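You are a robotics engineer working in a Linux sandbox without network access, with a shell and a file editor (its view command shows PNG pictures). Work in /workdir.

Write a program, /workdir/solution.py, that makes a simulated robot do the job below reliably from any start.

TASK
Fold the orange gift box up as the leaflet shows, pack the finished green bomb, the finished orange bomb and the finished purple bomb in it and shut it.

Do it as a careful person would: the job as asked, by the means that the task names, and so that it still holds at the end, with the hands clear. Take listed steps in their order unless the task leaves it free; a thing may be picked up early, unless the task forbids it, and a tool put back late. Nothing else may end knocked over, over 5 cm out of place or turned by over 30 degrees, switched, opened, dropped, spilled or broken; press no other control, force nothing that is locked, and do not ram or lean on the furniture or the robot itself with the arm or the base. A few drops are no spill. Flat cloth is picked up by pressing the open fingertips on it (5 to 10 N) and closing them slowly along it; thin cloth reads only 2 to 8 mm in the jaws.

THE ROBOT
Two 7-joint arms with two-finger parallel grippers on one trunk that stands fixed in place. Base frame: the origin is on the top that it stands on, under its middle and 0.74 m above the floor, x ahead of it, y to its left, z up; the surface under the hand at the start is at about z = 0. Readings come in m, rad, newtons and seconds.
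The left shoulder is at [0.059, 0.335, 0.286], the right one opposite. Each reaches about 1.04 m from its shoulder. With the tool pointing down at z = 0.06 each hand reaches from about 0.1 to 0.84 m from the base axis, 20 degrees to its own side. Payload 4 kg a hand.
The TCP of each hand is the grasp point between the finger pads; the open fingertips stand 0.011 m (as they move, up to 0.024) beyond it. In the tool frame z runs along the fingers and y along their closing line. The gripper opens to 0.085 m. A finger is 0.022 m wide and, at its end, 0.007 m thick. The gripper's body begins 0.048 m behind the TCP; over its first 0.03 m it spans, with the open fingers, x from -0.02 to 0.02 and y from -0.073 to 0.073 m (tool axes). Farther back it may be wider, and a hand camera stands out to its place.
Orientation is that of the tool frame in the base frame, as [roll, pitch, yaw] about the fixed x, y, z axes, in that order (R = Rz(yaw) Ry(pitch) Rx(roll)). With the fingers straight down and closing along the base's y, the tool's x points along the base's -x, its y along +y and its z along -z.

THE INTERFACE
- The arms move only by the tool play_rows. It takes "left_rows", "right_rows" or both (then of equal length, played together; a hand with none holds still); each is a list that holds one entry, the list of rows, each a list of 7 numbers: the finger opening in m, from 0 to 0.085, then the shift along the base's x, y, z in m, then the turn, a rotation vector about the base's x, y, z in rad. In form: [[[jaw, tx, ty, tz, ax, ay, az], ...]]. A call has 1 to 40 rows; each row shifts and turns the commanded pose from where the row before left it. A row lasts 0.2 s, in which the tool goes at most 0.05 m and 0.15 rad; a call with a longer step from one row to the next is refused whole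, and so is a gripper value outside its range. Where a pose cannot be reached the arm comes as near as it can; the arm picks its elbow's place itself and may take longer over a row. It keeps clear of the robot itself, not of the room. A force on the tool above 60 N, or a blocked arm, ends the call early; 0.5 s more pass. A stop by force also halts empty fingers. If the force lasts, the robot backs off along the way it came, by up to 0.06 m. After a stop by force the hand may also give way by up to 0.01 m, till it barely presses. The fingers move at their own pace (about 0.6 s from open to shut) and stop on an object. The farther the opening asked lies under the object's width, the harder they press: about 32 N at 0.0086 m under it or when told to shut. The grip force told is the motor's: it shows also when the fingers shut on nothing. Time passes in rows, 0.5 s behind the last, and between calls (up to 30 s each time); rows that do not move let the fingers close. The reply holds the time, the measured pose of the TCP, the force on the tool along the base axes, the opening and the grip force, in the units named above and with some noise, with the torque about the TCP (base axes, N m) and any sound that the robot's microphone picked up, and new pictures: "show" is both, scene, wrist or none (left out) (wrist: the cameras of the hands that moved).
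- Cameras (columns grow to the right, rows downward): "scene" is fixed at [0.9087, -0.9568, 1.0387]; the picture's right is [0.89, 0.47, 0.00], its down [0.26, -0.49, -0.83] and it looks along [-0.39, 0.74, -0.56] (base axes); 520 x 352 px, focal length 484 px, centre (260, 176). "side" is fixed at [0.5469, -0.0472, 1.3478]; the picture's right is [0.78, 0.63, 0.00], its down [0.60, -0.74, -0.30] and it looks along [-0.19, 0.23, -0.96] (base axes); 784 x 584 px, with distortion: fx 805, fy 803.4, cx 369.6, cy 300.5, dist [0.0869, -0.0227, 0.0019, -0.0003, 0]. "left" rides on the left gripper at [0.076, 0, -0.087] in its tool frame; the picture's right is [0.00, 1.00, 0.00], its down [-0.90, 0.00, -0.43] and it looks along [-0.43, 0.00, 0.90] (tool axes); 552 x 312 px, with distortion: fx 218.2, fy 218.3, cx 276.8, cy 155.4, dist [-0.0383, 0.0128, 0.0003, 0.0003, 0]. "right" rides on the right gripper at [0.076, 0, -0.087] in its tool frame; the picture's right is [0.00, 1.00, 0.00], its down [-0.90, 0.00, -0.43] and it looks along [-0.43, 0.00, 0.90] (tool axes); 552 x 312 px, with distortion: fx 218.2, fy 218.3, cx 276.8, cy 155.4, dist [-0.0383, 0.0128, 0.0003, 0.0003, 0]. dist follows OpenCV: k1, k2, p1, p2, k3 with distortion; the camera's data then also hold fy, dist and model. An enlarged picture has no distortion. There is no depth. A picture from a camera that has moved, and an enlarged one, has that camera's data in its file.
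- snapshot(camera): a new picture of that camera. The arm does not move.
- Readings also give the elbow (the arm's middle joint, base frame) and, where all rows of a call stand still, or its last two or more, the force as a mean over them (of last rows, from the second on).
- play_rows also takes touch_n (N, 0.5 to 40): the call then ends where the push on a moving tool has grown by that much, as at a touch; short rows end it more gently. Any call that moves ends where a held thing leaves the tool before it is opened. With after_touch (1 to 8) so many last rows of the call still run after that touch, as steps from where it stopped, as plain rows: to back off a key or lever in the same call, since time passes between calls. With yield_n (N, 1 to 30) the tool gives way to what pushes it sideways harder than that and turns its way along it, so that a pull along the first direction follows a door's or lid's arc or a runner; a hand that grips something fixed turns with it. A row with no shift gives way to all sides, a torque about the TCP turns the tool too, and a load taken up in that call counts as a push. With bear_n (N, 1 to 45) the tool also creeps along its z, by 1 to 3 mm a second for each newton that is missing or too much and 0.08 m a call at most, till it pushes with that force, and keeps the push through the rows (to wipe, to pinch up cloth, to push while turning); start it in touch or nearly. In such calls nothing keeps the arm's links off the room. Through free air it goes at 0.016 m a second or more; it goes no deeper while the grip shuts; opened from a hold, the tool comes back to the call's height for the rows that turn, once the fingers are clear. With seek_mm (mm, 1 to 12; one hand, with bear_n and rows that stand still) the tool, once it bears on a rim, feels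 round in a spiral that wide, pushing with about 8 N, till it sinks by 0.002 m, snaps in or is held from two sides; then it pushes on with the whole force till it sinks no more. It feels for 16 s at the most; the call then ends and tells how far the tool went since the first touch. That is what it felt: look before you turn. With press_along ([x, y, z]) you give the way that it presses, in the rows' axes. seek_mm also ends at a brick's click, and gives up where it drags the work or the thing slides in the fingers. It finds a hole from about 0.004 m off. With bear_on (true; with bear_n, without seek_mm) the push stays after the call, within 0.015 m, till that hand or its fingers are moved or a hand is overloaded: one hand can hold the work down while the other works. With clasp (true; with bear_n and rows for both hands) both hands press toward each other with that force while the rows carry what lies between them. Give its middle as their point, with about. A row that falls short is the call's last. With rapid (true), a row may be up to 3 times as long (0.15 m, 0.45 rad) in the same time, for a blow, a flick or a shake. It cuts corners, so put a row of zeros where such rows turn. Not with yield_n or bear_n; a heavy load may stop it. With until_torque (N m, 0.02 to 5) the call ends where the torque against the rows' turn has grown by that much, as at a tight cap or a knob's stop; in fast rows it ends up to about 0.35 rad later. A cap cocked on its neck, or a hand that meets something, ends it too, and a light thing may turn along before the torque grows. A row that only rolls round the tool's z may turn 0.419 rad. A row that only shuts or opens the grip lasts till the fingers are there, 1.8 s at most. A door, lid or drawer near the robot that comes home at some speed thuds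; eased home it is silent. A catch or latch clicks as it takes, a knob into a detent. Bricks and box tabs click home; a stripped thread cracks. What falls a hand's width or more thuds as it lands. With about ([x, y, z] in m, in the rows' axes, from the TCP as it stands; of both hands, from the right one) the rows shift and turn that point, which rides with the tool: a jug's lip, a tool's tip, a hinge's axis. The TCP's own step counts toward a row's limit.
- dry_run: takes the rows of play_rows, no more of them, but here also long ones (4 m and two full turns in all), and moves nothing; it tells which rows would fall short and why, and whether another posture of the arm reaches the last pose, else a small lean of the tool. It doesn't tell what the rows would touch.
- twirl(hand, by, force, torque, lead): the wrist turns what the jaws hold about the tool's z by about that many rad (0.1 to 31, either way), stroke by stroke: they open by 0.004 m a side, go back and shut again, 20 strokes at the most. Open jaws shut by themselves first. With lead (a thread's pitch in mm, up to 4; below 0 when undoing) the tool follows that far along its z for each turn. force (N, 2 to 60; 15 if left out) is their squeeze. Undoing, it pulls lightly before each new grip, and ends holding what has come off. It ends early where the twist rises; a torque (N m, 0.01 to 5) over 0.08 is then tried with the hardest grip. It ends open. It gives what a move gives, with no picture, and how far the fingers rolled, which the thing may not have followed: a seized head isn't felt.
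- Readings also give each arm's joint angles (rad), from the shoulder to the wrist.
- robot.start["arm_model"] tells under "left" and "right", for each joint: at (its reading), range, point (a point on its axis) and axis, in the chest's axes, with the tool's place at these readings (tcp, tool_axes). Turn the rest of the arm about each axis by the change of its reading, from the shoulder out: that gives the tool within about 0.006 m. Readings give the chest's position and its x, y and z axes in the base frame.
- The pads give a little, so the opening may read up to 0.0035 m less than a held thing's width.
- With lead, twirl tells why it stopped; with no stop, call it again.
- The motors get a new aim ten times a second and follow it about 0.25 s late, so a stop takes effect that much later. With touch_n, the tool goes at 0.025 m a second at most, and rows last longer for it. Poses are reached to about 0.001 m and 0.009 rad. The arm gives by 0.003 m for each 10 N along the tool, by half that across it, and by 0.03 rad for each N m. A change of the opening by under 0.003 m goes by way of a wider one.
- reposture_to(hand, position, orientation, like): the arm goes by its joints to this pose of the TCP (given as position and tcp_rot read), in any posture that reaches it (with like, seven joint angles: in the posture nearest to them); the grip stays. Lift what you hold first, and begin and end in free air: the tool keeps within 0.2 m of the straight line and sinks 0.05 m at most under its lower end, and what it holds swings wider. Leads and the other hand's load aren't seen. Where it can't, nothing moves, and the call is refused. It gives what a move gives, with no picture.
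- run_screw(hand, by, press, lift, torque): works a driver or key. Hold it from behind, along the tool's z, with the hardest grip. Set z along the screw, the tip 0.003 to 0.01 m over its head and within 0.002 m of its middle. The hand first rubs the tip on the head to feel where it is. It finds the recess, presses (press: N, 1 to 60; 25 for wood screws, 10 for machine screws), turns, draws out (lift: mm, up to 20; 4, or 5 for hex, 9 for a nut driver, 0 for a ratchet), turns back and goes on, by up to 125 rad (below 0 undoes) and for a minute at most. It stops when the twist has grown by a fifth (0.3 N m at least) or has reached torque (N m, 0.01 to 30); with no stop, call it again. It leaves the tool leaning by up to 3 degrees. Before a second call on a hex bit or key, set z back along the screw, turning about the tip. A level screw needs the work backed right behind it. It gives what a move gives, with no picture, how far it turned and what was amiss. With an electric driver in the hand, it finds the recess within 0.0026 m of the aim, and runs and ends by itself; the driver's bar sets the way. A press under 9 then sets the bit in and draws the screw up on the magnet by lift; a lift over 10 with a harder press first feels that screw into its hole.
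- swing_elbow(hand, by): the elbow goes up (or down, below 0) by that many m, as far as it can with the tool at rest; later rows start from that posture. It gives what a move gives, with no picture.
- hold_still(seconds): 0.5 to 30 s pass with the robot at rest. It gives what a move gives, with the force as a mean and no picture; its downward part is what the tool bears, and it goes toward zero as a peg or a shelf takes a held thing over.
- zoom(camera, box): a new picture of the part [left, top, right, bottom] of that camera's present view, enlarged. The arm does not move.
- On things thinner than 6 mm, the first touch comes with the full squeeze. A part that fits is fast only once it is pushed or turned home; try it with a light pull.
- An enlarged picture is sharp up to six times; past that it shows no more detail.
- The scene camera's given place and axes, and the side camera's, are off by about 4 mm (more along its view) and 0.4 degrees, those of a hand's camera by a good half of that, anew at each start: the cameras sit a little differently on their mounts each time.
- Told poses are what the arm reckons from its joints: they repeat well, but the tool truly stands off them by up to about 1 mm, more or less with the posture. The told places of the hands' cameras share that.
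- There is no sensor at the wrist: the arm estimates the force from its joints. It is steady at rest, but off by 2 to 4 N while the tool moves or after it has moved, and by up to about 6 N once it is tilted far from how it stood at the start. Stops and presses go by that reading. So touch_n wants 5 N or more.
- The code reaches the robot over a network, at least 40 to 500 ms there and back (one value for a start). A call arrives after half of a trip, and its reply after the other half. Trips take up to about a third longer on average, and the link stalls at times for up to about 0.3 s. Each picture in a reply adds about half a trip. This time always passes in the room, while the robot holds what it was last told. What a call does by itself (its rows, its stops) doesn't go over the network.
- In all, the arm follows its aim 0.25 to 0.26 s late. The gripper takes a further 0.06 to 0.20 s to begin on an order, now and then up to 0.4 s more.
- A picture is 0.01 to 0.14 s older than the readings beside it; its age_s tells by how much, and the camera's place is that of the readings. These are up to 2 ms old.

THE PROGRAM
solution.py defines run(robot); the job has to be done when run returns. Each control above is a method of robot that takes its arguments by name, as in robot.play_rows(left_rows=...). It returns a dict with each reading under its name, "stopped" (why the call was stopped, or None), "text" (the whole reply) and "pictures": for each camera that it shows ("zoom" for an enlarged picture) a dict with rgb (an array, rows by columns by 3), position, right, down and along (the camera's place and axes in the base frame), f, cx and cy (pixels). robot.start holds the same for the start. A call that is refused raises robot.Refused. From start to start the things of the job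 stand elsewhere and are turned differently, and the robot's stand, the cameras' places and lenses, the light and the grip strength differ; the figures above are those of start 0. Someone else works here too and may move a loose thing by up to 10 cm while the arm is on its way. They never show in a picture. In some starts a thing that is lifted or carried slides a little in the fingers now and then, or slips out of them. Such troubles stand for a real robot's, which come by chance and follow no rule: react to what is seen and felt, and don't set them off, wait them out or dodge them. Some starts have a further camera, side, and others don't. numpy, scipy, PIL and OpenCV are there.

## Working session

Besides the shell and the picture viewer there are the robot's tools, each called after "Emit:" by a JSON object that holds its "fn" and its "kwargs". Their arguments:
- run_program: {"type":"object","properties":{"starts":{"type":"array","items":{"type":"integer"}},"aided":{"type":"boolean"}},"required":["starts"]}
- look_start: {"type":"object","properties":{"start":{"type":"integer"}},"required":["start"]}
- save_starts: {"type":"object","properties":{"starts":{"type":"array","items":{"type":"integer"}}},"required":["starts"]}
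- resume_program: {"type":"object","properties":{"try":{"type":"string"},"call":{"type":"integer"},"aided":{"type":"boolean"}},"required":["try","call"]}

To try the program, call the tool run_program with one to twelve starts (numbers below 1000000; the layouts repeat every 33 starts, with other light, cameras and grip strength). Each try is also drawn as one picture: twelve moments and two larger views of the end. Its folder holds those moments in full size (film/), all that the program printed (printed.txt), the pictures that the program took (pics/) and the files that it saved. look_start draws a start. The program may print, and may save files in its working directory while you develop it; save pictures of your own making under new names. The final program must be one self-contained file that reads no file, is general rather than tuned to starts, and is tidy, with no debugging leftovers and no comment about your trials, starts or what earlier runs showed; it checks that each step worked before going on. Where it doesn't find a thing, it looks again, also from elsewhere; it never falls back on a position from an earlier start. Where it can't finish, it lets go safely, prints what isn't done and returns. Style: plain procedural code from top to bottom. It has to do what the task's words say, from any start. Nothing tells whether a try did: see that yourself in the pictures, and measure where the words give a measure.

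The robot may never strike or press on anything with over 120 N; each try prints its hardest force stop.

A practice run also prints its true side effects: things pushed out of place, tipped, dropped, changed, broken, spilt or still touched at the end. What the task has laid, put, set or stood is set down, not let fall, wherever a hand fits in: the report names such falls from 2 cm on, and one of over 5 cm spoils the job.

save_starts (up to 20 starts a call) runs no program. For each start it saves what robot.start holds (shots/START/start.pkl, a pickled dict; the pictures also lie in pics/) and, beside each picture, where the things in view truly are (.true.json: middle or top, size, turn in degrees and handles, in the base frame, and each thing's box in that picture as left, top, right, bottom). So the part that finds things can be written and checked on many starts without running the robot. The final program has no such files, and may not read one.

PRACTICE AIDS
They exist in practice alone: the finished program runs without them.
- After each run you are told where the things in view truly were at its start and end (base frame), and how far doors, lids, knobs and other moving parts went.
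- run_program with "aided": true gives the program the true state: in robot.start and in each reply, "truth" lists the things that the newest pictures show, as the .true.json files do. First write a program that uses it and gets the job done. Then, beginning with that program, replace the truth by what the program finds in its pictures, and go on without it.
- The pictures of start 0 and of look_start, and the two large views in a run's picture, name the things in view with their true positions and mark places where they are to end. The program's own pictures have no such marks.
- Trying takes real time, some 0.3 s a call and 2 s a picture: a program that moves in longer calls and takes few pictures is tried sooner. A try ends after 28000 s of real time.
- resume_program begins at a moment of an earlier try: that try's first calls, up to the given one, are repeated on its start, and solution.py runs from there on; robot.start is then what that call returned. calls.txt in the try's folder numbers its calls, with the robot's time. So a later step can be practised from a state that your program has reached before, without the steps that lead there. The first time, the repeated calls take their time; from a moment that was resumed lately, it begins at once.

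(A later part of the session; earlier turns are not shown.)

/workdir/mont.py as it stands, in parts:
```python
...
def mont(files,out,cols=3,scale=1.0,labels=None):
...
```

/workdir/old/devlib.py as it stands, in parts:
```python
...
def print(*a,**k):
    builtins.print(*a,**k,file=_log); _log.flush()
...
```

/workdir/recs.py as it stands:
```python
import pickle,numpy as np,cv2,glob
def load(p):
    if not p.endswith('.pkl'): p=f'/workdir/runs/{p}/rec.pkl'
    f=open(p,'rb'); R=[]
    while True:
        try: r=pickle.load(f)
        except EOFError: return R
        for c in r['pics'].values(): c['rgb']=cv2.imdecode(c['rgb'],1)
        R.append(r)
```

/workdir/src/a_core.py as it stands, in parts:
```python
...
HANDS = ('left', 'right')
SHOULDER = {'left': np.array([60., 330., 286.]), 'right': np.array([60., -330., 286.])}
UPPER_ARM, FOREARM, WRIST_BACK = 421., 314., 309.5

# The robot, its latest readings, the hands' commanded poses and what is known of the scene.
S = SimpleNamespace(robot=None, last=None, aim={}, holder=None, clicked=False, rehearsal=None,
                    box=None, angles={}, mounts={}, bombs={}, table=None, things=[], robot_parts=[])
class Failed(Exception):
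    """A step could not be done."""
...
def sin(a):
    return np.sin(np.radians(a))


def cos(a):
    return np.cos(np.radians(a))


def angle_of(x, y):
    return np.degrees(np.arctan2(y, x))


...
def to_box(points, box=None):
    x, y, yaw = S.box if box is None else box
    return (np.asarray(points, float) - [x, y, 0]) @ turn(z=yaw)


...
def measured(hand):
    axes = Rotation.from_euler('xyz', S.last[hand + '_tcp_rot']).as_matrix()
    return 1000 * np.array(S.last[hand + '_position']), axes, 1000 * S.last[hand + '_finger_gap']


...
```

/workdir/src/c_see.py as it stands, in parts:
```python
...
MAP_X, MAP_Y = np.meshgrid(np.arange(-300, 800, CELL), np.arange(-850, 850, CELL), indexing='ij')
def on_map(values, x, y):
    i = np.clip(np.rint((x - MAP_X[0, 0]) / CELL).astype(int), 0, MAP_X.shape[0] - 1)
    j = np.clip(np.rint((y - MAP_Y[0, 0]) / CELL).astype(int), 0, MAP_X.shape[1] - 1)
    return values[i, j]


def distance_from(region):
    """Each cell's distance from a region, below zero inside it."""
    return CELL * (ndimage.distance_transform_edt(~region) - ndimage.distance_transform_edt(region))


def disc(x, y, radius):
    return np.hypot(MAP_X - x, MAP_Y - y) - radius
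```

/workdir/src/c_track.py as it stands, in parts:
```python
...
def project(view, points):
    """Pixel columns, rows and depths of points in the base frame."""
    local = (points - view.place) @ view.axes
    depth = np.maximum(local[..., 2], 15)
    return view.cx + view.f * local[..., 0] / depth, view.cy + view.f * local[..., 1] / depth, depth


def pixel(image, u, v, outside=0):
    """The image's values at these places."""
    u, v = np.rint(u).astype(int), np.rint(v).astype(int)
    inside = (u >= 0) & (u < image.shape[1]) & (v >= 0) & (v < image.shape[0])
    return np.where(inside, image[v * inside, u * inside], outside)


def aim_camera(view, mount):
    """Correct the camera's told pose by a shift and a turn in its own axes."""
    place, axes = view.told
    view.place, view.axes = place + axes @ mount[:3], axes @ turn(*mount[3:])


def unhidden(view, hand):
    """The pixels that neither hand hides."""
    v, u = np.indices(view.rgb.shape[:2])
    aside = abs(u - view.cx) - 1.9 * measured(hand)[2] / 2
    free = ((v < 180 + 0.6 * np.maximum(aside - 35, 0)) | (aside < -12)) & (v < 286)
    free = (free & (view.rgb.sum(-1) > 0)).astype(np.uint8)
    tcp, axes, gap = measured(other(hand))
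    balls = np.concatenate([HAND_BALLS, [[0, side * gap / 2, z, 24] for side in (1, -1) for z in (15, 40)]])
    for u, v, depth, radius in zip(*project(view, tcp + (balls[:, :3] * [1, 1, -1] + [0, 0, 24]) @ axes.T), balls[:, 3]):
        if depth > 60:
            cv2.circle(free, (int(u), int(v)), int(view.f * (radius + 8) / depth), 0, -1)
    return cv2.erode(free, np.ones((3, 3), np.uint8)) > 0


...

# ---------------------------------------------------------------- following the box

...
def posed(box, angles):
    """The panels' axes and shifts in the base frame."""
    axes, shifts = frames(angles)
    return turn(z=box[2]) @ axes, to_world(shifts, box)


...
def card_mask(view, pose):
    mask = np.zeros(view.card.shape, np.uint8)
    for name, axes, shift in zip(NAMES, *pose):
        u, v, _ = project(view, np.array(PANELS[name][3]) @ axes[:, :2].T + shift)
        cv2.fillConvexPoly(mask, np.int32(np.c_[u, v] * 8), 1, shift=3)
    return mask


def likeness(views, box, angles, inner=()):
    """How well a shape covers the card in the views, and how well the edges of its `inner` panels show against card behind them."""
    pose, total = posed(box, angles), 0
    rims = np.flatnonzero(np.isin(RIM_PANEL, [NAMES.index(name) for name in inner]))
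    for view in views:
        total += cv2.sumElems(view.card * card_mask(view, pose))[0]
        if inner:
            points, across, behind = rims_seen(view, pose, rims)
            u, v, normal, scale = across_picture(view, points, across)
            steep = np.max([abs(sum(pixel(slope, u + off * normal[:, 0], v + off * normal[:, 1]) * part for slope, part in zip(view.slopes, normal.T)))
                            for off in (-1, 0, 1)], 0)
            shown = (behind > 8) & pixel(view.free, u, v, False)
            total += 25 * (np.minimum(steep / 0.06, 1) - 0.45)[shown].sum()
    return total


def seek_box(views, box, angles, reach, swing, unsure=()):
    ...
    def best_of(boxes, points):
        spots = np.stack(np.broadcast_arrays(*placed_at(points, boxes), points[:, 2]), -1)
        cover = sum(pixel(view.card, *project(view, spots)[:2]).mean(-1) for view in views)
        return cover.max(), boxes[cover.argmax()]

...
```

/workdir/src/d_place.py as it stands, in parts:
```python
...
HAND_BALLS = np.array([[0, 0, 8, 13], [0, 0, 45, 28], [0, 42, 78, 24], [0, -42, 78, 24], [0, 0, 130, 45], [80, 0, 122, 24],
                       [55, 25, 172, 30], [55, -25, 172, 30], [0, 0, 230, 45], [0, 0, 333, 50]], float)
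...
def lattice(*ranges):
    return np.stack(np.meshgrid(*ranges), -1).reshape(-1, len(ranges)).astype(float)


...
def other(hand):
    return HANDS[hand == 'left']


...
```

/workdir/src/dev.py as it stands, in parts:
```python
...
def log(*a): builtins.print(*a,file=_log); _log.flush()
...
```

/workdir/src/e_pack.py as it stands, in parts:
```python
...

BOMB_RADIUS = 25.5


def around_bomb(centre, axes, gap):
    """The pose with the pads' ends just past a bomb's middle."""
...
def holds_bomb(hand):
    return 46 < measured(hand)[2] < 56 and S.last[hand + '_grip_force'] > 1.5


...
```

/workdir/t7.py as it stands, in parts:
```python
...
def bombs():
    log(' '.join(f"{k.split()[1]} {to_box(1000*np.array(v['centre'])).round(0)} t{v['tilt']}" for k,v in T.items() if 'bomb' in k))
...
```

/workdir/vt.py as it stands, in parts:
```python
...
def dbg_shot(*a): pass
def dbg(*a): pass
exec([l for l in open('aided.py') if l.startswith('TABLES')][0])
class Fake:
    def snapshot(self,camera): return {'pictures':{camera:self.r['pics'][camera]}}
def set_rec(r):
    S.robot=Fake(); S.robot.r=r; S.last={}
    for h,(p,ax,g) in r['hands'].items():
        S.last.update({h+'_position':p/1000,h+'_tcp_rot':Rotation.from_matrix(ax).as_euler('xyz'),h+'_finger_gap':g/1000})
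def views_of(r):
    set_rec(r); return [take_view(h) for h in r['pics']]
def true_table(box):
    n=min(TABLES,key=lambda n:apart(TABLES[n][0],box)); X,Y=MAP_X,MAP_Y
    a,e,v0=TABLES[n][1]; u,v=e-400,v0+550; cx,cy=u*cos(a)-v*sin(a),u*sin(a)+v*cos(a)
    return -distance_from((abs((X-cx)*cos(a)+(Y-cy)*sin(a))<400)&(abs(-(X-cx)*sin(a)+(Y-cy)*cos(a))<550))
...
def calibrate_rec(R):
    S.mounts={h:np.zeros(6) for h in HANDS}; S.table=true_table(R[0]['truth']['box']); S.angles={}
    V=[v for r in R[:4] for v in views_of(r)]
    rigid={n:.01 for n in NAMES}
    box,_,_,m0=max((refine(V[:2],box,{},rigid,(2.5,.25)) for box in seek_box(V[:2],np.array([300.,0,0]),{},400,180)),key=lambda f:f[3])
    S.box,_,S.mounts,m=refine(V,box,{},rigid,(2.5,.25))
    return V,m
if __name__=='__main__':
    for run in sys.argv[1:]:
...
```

View /workdir/v/a.png

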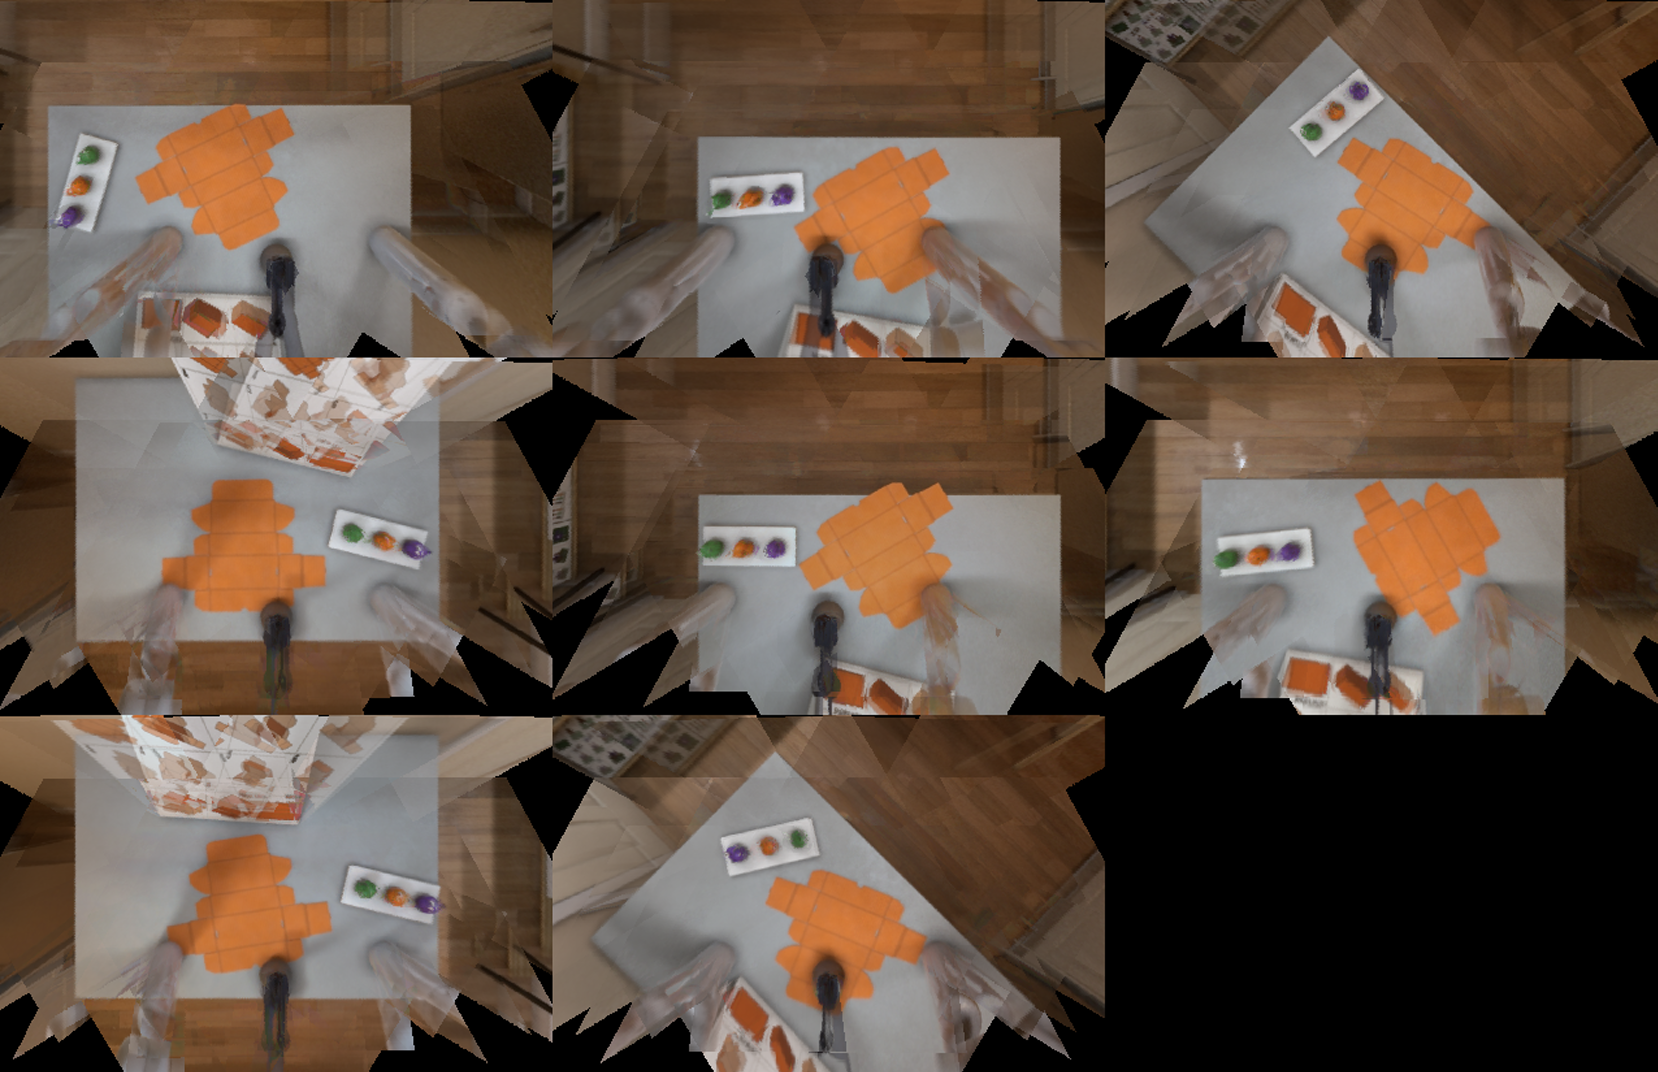

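```bash
cd /workdir && python3 - <<'EOF'
s=open('src/c_track.py').read()
a=s.index('def unhidden('); b=s.index('# ---------------------------------------------------------------- following the box')
s=s[:a]+'''def robot_balls(hand):
    """Balls (x, y, z, radius) that cover what a hand's camera may see of the robot."""
    def link(a, b, radius):
        return np.linspace([*a, radius], [*b, radius], 12)

    tcp, axes, gap = measured(other(hand))
    balls = np.concatenate([HAND_BALLS, [[0, side * gap / 2, z, 24] for side in (1, -1) for z in (15, 40)]])
    parts = [np.c_[tcp + (balls[:, :3] * [1, 1, -1] + [0, 0, 24]) @ axes.T, balls[:, 3]], link([0, 0, 20], [0, 0, 500], 35)]
    for name in HANDS:
        parts += [link(SHOULDER[name] * [1, 1, 0.1], SHOULDER[name], 55), link(SHOULDER[name], 1000 * np.array(S.last[name + '_elbow']), 55)]
    return np.concatenate(parts)


def unhidden(view):
    """The pixels that the robot does not hide."""
    v, u = np.indices(view.rgb.shape[:2])
    aside = abs(u - view.cx) - 1.9 * measured(view.hand)[2] / 2
    free = (v < 180 + 0.6 * np.maximum(aside - 35, 0)) & (v < 286)
    if holds_bomb(view.hand):
        free &= np.hypot(u - view.cx, v - 205) > 62
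    else:
        free |= (aside < -12) & (v < 286)
    free, balls = (free & (view.rgb.sum(-1) > 0)).astype(np.uint8), robot_balls(view.hand)
    for u, v, depth, radius in zip(*project(view, balls[:, :3]), balls[:, 3]):
        if depth > 60:
            cv2.circle(free, (int(u), int(v)), int(view.f * (radius + 8) / depth), 0, -1)
    return cv2.erode(free, np.ones((3, 3), np.uint8)) > 0


def read_colours(view):
    """Measure the picture's colours against the bare table's and tell card (1) from what is surely no card (-1)."""
    v, u = np.indices(view.free.shape)
    rays = np.stack([u - view.cx, v - view.cy, 0 * u + view.f], -1) @ view.axes.T
    spots = view.place - rays * view.place[2] / np.minimum(rays[..., 2:], -1)
    over_table = on_map(S.table, spots[..., 0], spots[..., 1]) > 5
    colours = view.rgb[over_table & view.free]
    if len(colours) < 500:
        raise Failed('the table is not in view')
    blueness = colours[:, 2] / (colours[:, 0] + 20)
    view.colour = cv2.GaussianBlur(view.rgb / np.median(colours[blueness >= np.quantile(blueness, 0.6)], 0), (0, 0), 0.6) + 0.01
    red, green, blue = np.moveaxis(view.colour, -1, 0)
    card = (green < 0.68 * red) & (blue < 0.47 * red) & (red > 0.3)
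    clear = ((green > 0.74 * red) | (blue > 0.6 * red)) & (red > 0.35)
    view.card = (card.astype(np.float32) - clear) * view.free
    view.evidence = np.where(over_table, view.card, np.minimum(view.card, 0))
    view.chroma, view.shade = (red - blue) / (red + blue + 0.1), np.log(red)
    view.slopes = [cv2.Sobel(view.shade, cv2.CV_32F, *order) / 8 * view.free for order in ((1, 0), (0, 1))]


def take_view(hand):
    """A new picture of a hand's camera, without distortion."""
    shot = S.robot.snapshot(camera=hand)['pictures'][hand]
    dbg_shot(hand, shot)
    lens = np.array([[shot['f'], 0, shot['cx']], [0, shot.get('fy', shot['f']), shot['cy']], [0, 0, 1]])
    even = np.array([[shot['f'], 0, shot['cx']], [0, shot['f'], shot['cy']], [0, 0, 1]])
    view = SimpleNamespace(hand=hand, f=shot['f'], cx=shot['cx'], cy=shot['cy'],
                           told=(1000 * np.array(shot['position']), np.array([shot['right'], shot['down'], shot['along']]).T),
                           rgb=cv2.undistort(np.float32(shot['rgb']), lens, np.array(shot.get('dist', np.zeros(5))), None, even))
    aim_camera(view, S.mounts[hand])
    view.free = unhidden(view)
    read_colours(view)
    return view


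'''+s[b:]
s=s.replace("cv2.sumElems(view.card * card_mask(view, pose))","cv2.sumElems(view.evidence * card_mask(view, pose))")
s=s.replace("cover = sum(pixel(view.card, *project","cover = sum(pixel(view.evidence, *project")
open('src/c_track.py','w').write(s)
EOF
cat > src/c_view.py <<'EOF'


# ---------------------------------------------------------------- the table and what stands on it

def from_above(views, image_of):
    """A map of the table's plane: the mean of an image over the views that show each cell, and their number."""
    total, count = 0, 0
    for view in views:
        u, v, _ = project(view, np.stack([MAP_X, MAP_Y, 0 * MAP_X], -1))
        total, count = total + pixel(image_of(view) * view.free, u, v), count + pixel(view.free, u, v, False)
    return total / np.maximum(count, 1), count


def find_table(views):
    """Take the rectangle that holds the most cells of the table's colour and the fewest others."""
    def best_span(sums):
        rise = np.r_[0, np.cumsum(sums)]
        end = (rise - np.minimum.accumulate(rise)).argmax()
        return slice(rise[:end + 1].argmin(), end)

    def rectangle(yaw):
        cells = [np.rint((cos(a) * MAP_X + sin(a) * MAP_Y)[::2, ::2] / 8 + 150).astype(int) for a in (yaw, yaw + 90)]
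        turned, across = np.bincount((300 * cells[0] + cells[1]).ravel(), votes[::2, ::2].ravel(), 90000).reshape(300, 300), slice(110, 190)
        for _ in range(3):
            along = best_span(turned[:, across].sum(1))
            across = best_span(turned[along].sum(0))
        return turned[along, across].sum(), yaw, along, across

    votes, _ = from_above(views, lambda view: np.where((abs(view.chroma) < 0.1) & (view.shade > -0.8), 1, np.where(view.card > 0, -0.3, -1)))
    _, yaw, *spans = max(map(rectangle, range(-45, 45)), key=lambda found: found[0])
    inside = [abs((cos(a) * MAP_X + sin(a) * MAP_Y) / 8 + 150.5 - (span.start + span.stop) / 2) < (span.stop - span.start) / 2
              for a, span in zip((yaw, yaw + 90), spans)]
    S.table = -distance_from(inside[0] & inside[1])


def bomb_pixels(view, colour):
    """1 where the picture has the bomb's colour, -1 where it has not, 0 where it cannot tell."""
    red, green, blue = np.moveaxis(view.colour, -1, 0)
    if colour == 'orange':
        return view.card * (cv2.dilate(card_mask(view, posed(S.box, S.angles)), np.ones((7, 7), np.uint8)) == 0)
    mine = (green > 1.2 * red) & (green > 1.2 * blue) if colour == 'green' else (blue > 1.35 * green) & (red > 1.1 * green)
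    return (2. * (mine & (view.colour.sum(-1) > 0.3)) - 1) * view.free


def seek_bomb(views, colour, near=None):
    """The best place for a ball of that colour, with other colours around it, and how well it fits (up to 1)."""
    def fits(places):
        heights = BOMB_RADIUS + np.where(on_map(S.board, *places.T) < 0, BOARD_HEIGHT, 0)
        centres, total, count = np.c_[places, heights], 0, 0
        for view, image in zip(views, images):
            rays = centres - view.place
            right = np.cross(view.axes[:, 1], rays)
            right, down = (way / np.linalg.norm(way, axis=1, keepdims=True) for way in (right, np.cross(rays, right)))
            seen = pixel(image, *project(view, centres[:, None] + ring[:, :1] * right[:, None] + ring[:, 1:] * down[:, None])[:2])
            total, count = total + seen @ signs, count + abs(seen) @ abs(signs)
        return centres, total / (count + 0.2 * len(views)) - (0 if near is None else np.linalg.norm(centres[:, :2] - near[:2], axis=1) / 1500)

    ring = BOMB_RADIUS * np.array([[share * cos(a), share * sin(a)] for share in (0.6, 0.88, 1.12, 1.3) for a in range(0, 360, 20)])
    signs, images = np.repeat([1, 1, -1, -1], 18) / 72, [bomb_pixels(view, colour) for view in views]
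    places = np.stack([MAP_X, MAP_Y, 0 * MAP_X + 32], -1)[S.table > -10]
    places = places[sum(pixel(ndimage.maximum_filter(image, 5), *project(view, places)[:2]) for view, image in zip(views, images)) > 0, :2]
    if not len(places):
        return None, 0
    centres, scores = fits(places)
    centres, scores = fits(centres[scores.argmax(), :2] + lattice(range(-6, 7), range(-6, 7)))
    return centres[scores.argmax()], scores.max()


def note_things():
    """List what the hands and the card must keep clear of, each as a map of distances and a height."""
    S.things = [(S.board, BOARD_HEIGHT + 1), (S.leaflet, 280)] + [(disc(*centre[:2], 30), 74) for centre in S.bombs.values()]


def find_things(views):
    """Find the bombs, the board under them and the leaflet. Tells whether all bombs were seen."""
    S.board, found = disc(0, 0, np.inf), {}
    for colour in ('green', 'purple', 'orange'):
        found[colour], fit = seek_bomb(views, colour, np.mean([*found.values()], 0) if colour == 'orange' else None)
        dbg_log(colour, found[colour], '%.2f' % fit)
        if fit < 0.35:
            return False
    a, b = max(((a, b) for a in found.values() for b in found.values()), key=lambda ends: np.linalg.norm(ends[0] - ends[1]))
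    X, Y, _ = np.moveaxis(to_box(np.stack([MAP_X, MAP_Y, 0 * MAP_X], -1), [*(a + b)[:2] / 2, angle_of(*(b - a)[:2])]), -1, 0)
    S.bombs, S.board = found, distance_from((abs(X) < 50 + np.linalg.norm(b - a) / 2) & (abs(Y) < 60))
    pose = posed(S.box, S.angles)
    drawn, count = from_above(views, lambda view: (view.chroma > 0.3) & (cv2.dilate(card_mask(view, pose), np.ones((9, 9), np.uint8)) == 0))
    drawn = ndimage.binary_opening((drawn > 0.4) & (count > 1) & (S.table > 25) & (S.board > 60), iterations=2)
    S.leaflet = distance_from(distance_from(drawn) < 90) + 65 if drawn.any() else disc(0, 0, -1000)
    note_things()
    return True
EOF
python3 - <<'EOF'
s=open('/workdir/src/e_pack.py').read()
s=s.replace("BOMB_RADIUS = 25.5\n\n\n","")
open('/workdir/src/e_pack.py','w').write(s)
s=open('/workdir/src/a_core.py').read()
s=s.replace("UPPER_ARM, FOREARM, WRIST_BACK = 421., 314., 309.5\n","UPPER_ARM, FOREARM, WRIST_BACK = 421., 314., 309.5\nBOMB_RADIUS, BOARD_HEIGHT = 25.5, 12.\n")
open('/workdir/src/a_core.py','w').write(s)
s=open('/workdir/vt.py').read()
s=s.replace("h+'_finger_gap':g/1000})","""h+'_finger_gap':g/1000,h+'_grip_force':0})
        reach=p-WRIST_BACK*ax[:,2]-SHOULDER[h]; L=np.linalg.norm(reach); out=reach/L; up=np.array([0,0,1])-out*out[2]; run=(UPPER_ARM**2-FOREARM**2+L*L)/2/L
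        S.last[h+'_elbow']=r['elbows'][h] if 'elbows' in r else (SHOULDER[h]+run*out+up/np.linalg.norm(up)*np.sqrt(max(UPPER_ARM**2-run**2,0)))/1000""")
s=s.replace("def dbg(*a): pass","def dbg(*a): pass\ndef dbg_log(*a): print(*a,end='; ')")
s=s.replace("S.table=true_table(R[0]['truth']['box']); S.angles={}\n    V=[v for r in R[:4] for v in views_of(r)]","S.table=-disc(150,0,380); S.angles={}\n    V=views_of(R[0]); find_table(V); V=[v for r in R[:4] for v in views_of(r)]")
s=s.replace("    return V,m\n","    for v in V: aim_camera(v,S.mounts[v.hand])\n    find_table(V)\n    return V,m\n")
open('/workdir/vt.py','w').write(s)
EOF
cat > vt5.py <<'EOF'
from vt import *
ims=[]
for run in sys.argv[1:]:
    R=load(run); t=time.time(); V,m=calibrate_rec(R); t1=time.time(); ok=find_things(V); tr=R[0]['truth']
    print(); print(run,ok,'%.2f'%m,S.box-tr['box'],[S.bombs[c]-tr['bombs'][c] for c in S.bombs if c in tr['bombs']],'%.1f %.1fs'%(t1-t,time.time()-t1))
    P=np.stack([MAP_X,MAP_Y,0*MAP_X],-1); st=[]
    for v in V:
        u,w,_=project(v,P); fr=pixel(v.free,u,w,False)
        st.append(np.where(fr[...,None],np.dstack([pixel(v.colour[...,k],u,w) for k in (2,1,0)]),np.nan))
    import warnings; warnings.simplefilter('ignore')
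    im=np.nan_to_num(np.nanmedian(st,0)*150); im[(S.table>0)&(S.table<5)]=(0,255,0)
    for d,h in S.things: im[(d>0)&(d<5)]=(255,0,0)
    ims.append(np.uint8(np.clip(im,0,255))[::-1,::-1])
mont(ims,'v/a.png',3,1.3,['']*len(ims))
EOF
python3 vt5.py 049_start0 050_start10 057_start47 057_start51 057_start55 057_start59 057_start63 057_start58 057_start54
```

```text
green [324.  550.   37.5] 0.56; purple [151.  601.   37.5] 0.56; orange [239.  573.   37.5] 0.59; 
049_start0 True 0.97 [-0.7  0.1  0.4] [array([-3. ,  1. , -0.5]), array([-3. ,  2. , -0.5]), array([-1. , -1. , -0.5])] 2.1 0.3s
green [194.  306.   37.5] 0.51; purple [208.  121.   37.5] 0.59; orange [203.  211.   37.5] 0.66; 
050_start10 True 0.95 [-0.2  0.6  0.2] [array([-2. ,  4. , -0.5]), array([ 1. , -1. , -0.5]), array([ 1. , -1. , -0.5])] 2.0 0.3s
green [390.  201.   37.5] 0.60; purple [508.   64.   37.5] 0.64; orange [449.  131.   37.5] 0.67; 
057_start47 True 0.95 [-0.2 -0.8 -0.3] [array([-2. ,  1. , -0.5]), array([-1. ,  1. , -0.5]), array([-2. ,  0. , -0.5])] 1.9 0.2s
green [ 264.  -221.    37.5] 0.65; purple [ 220.  -398.    37.5] 0.56; orange [ 242.  -309.    37.5] 0.68; 
057_start51 True 0.96 [ 0.5 -1.5 -0.1] [array([ 1. , -3. , -0.5]), array([ 1. , -6. , -0.5]), array([ 1. , -4. , -0.5])] 1.8 0.3s
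green [221.  327.   37.5] 0.59; purple [219.  145.   37.5] 0.66; orange [222.  234.   37.5] 0.70; 
057_start55 True 0.95 [ 1.  -0.4  0.4] [array([ 0. ,  1. , -0.5]), array([ 0. , -1. , -0.5]), array([ 2. , -2. , -0.5])] 1.8 0.3s
green [194.  436.   37.5] 0.54; purple [213.  254.   37.5] 0.65; orange [204.  343.   37.5] 0.66; 
057_start59 True 0.96 [ 0.1 -0.1  0.5] [array([-1. ,  3. , -0.5]), array([ 0. ,  0. , -0.5]), array([ 0. , -1. , -0.5])] 1.9 0.3s
green [ 270.  -257.    37.5] 0.63; purple [ 229.  -435.    37.5] 0.55; orange [ 249.  -347.    37.5] 0.64; 
057_start63 True 0.96 [-0.7  0.3 -0. ] [array([ 0. ,  1. , -0.5]), array([ 0. , -2. , -0.5]), array([ 0. , -2. , -0.5])] 1.8 0.3s
green [413.   88.   37.5] 0.61; purple [372.  263.   37.5] 0.63; orange [393.  176.   37.5] 0.68; 
057_start58 True 0.96 [-1.9 -1.3  0.2] [array([-1. ,  1. , -0.5]), array([-3. ,  0. , -0.5]), array([-2. ,  1. , -0.5])] 1.8 0.2s
green [186.  598.   37.5] 0.56; purple [333.  488.   37.5] 0.59; orange [261.  540.   37.5] 0.64; 
057_start54 True 0.97 [-1.6 -1.4  0. ] [array([-3. ,  1. , -0.5]), array([ 0. , -1. , -0.5]), array([ 0. , -3. , -0.5])] 1.8 0.3s
```

View /workdir/v/a.png

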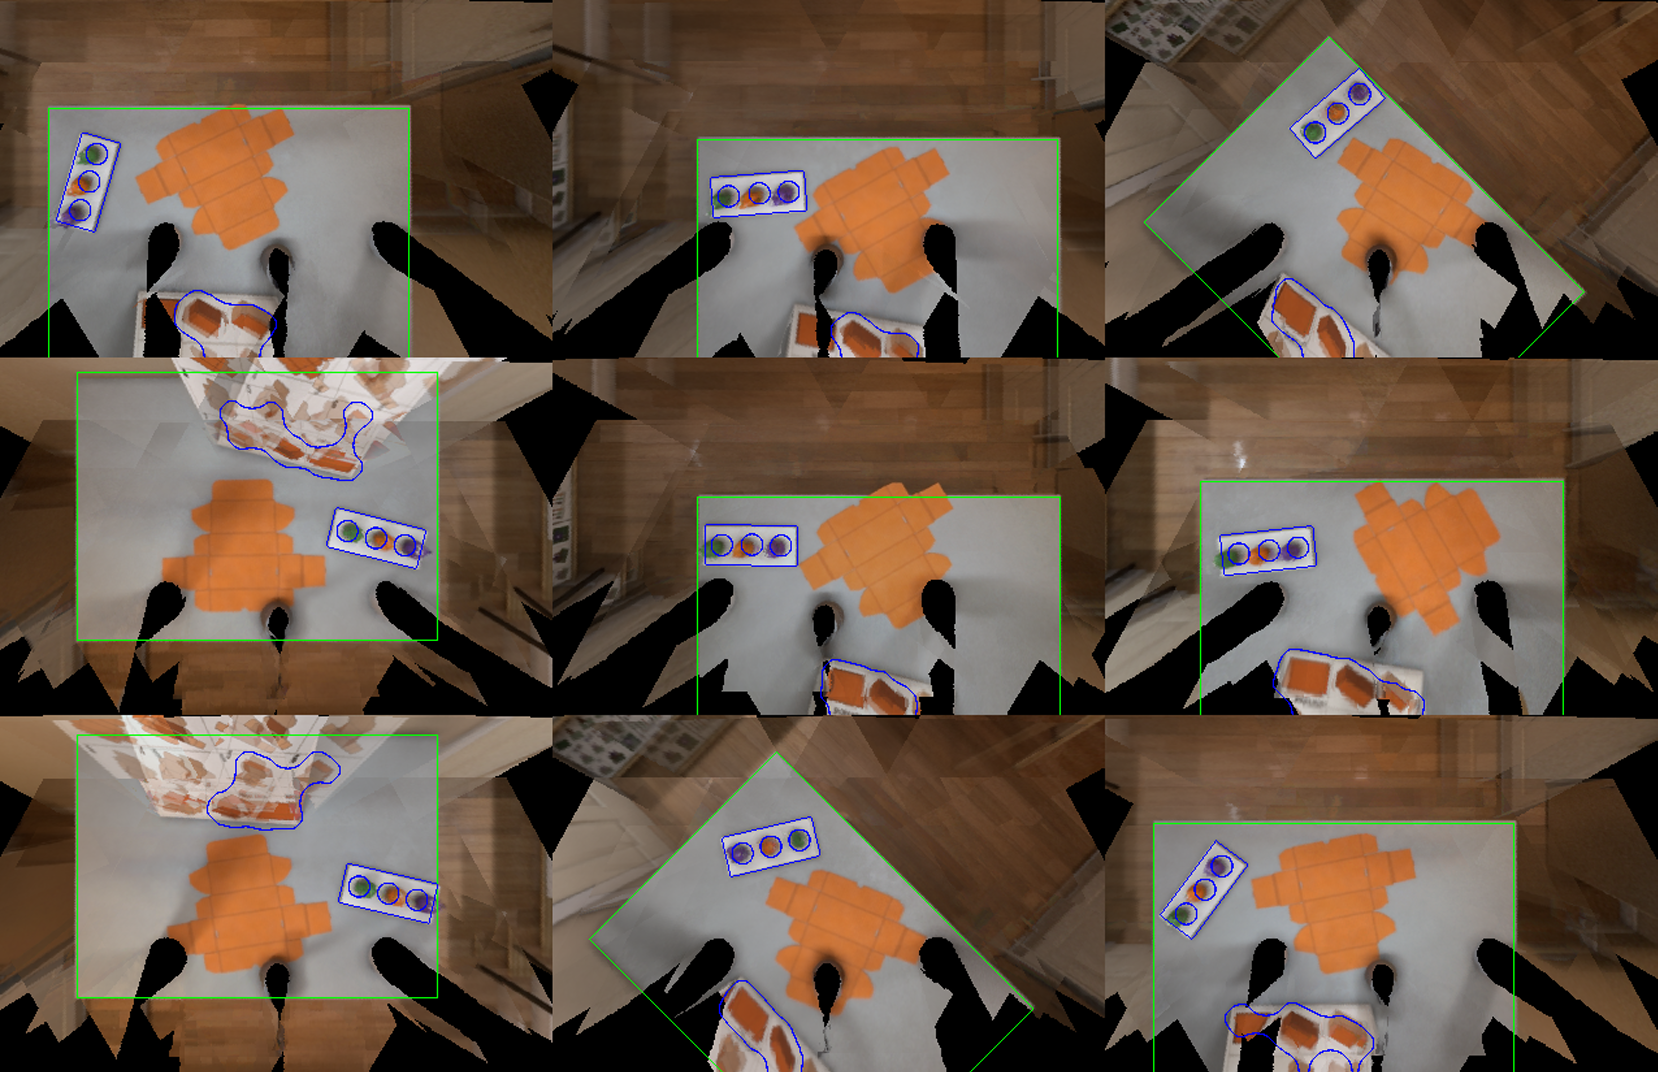

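```bash
cd /workdir && python3 - <<'EOF'
s=open('src/c_view.py').read()
a=s.index('    pose = posed(S.box, S.angles)\n    drawn'); 
s=s[:a]+'''    S.leaflet = find_leaflet(views)
    note_things()
    return True
'''
s=s.replace('''def note_things():''','''def find_leaflet(views):
    """The distances from the leaflet, which is known by its orange drawings."""
    pose = posed(S.box, S.angles)
    drawn, count = from_above(views, lambda view: (view.chroma > 0.2) & (cv2.dilate(card_mask(view, pose), np.ones((13, 13), np.uint8)) == 0))
    drawn = ndimage.binary_opening((drawn > 0.22) & (count > 0) & (S.table > 25) & (S.board > 60), iterations=2)
    if not drawn.any():
        return disc(0, 0, -1000)
    groups, _ = ndimage.label(distance_from(drawn) < 70)
    cells = np.argwhere(drawn & (groups == np.bincount(groups[drawn]).argmax()))
    return distance_from(cv2.fillConvexPoly(np.zeros(drawn.shape, np.uint8), cv2.convexHull(np.int32(cells[:, ::-1])), 1) > 0) - 25


def note_things():''')
open('src/c_view.py','w').write(s)
EOF
python3 vt5.py 049_start0 050_start10 057_start47 057_start51 057_start55 057_start59 057_start63 057_start58 057_start54 > /dev/null; python3 -c "
import cv2; im=cv2.imread('v/a.png'); cv2.imwrite('v/a.png',cv2.resize(im,None,fx=.6,fy=.6,interpolation=cv2.INTER_AREA))"
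```

```text
(no output)
```

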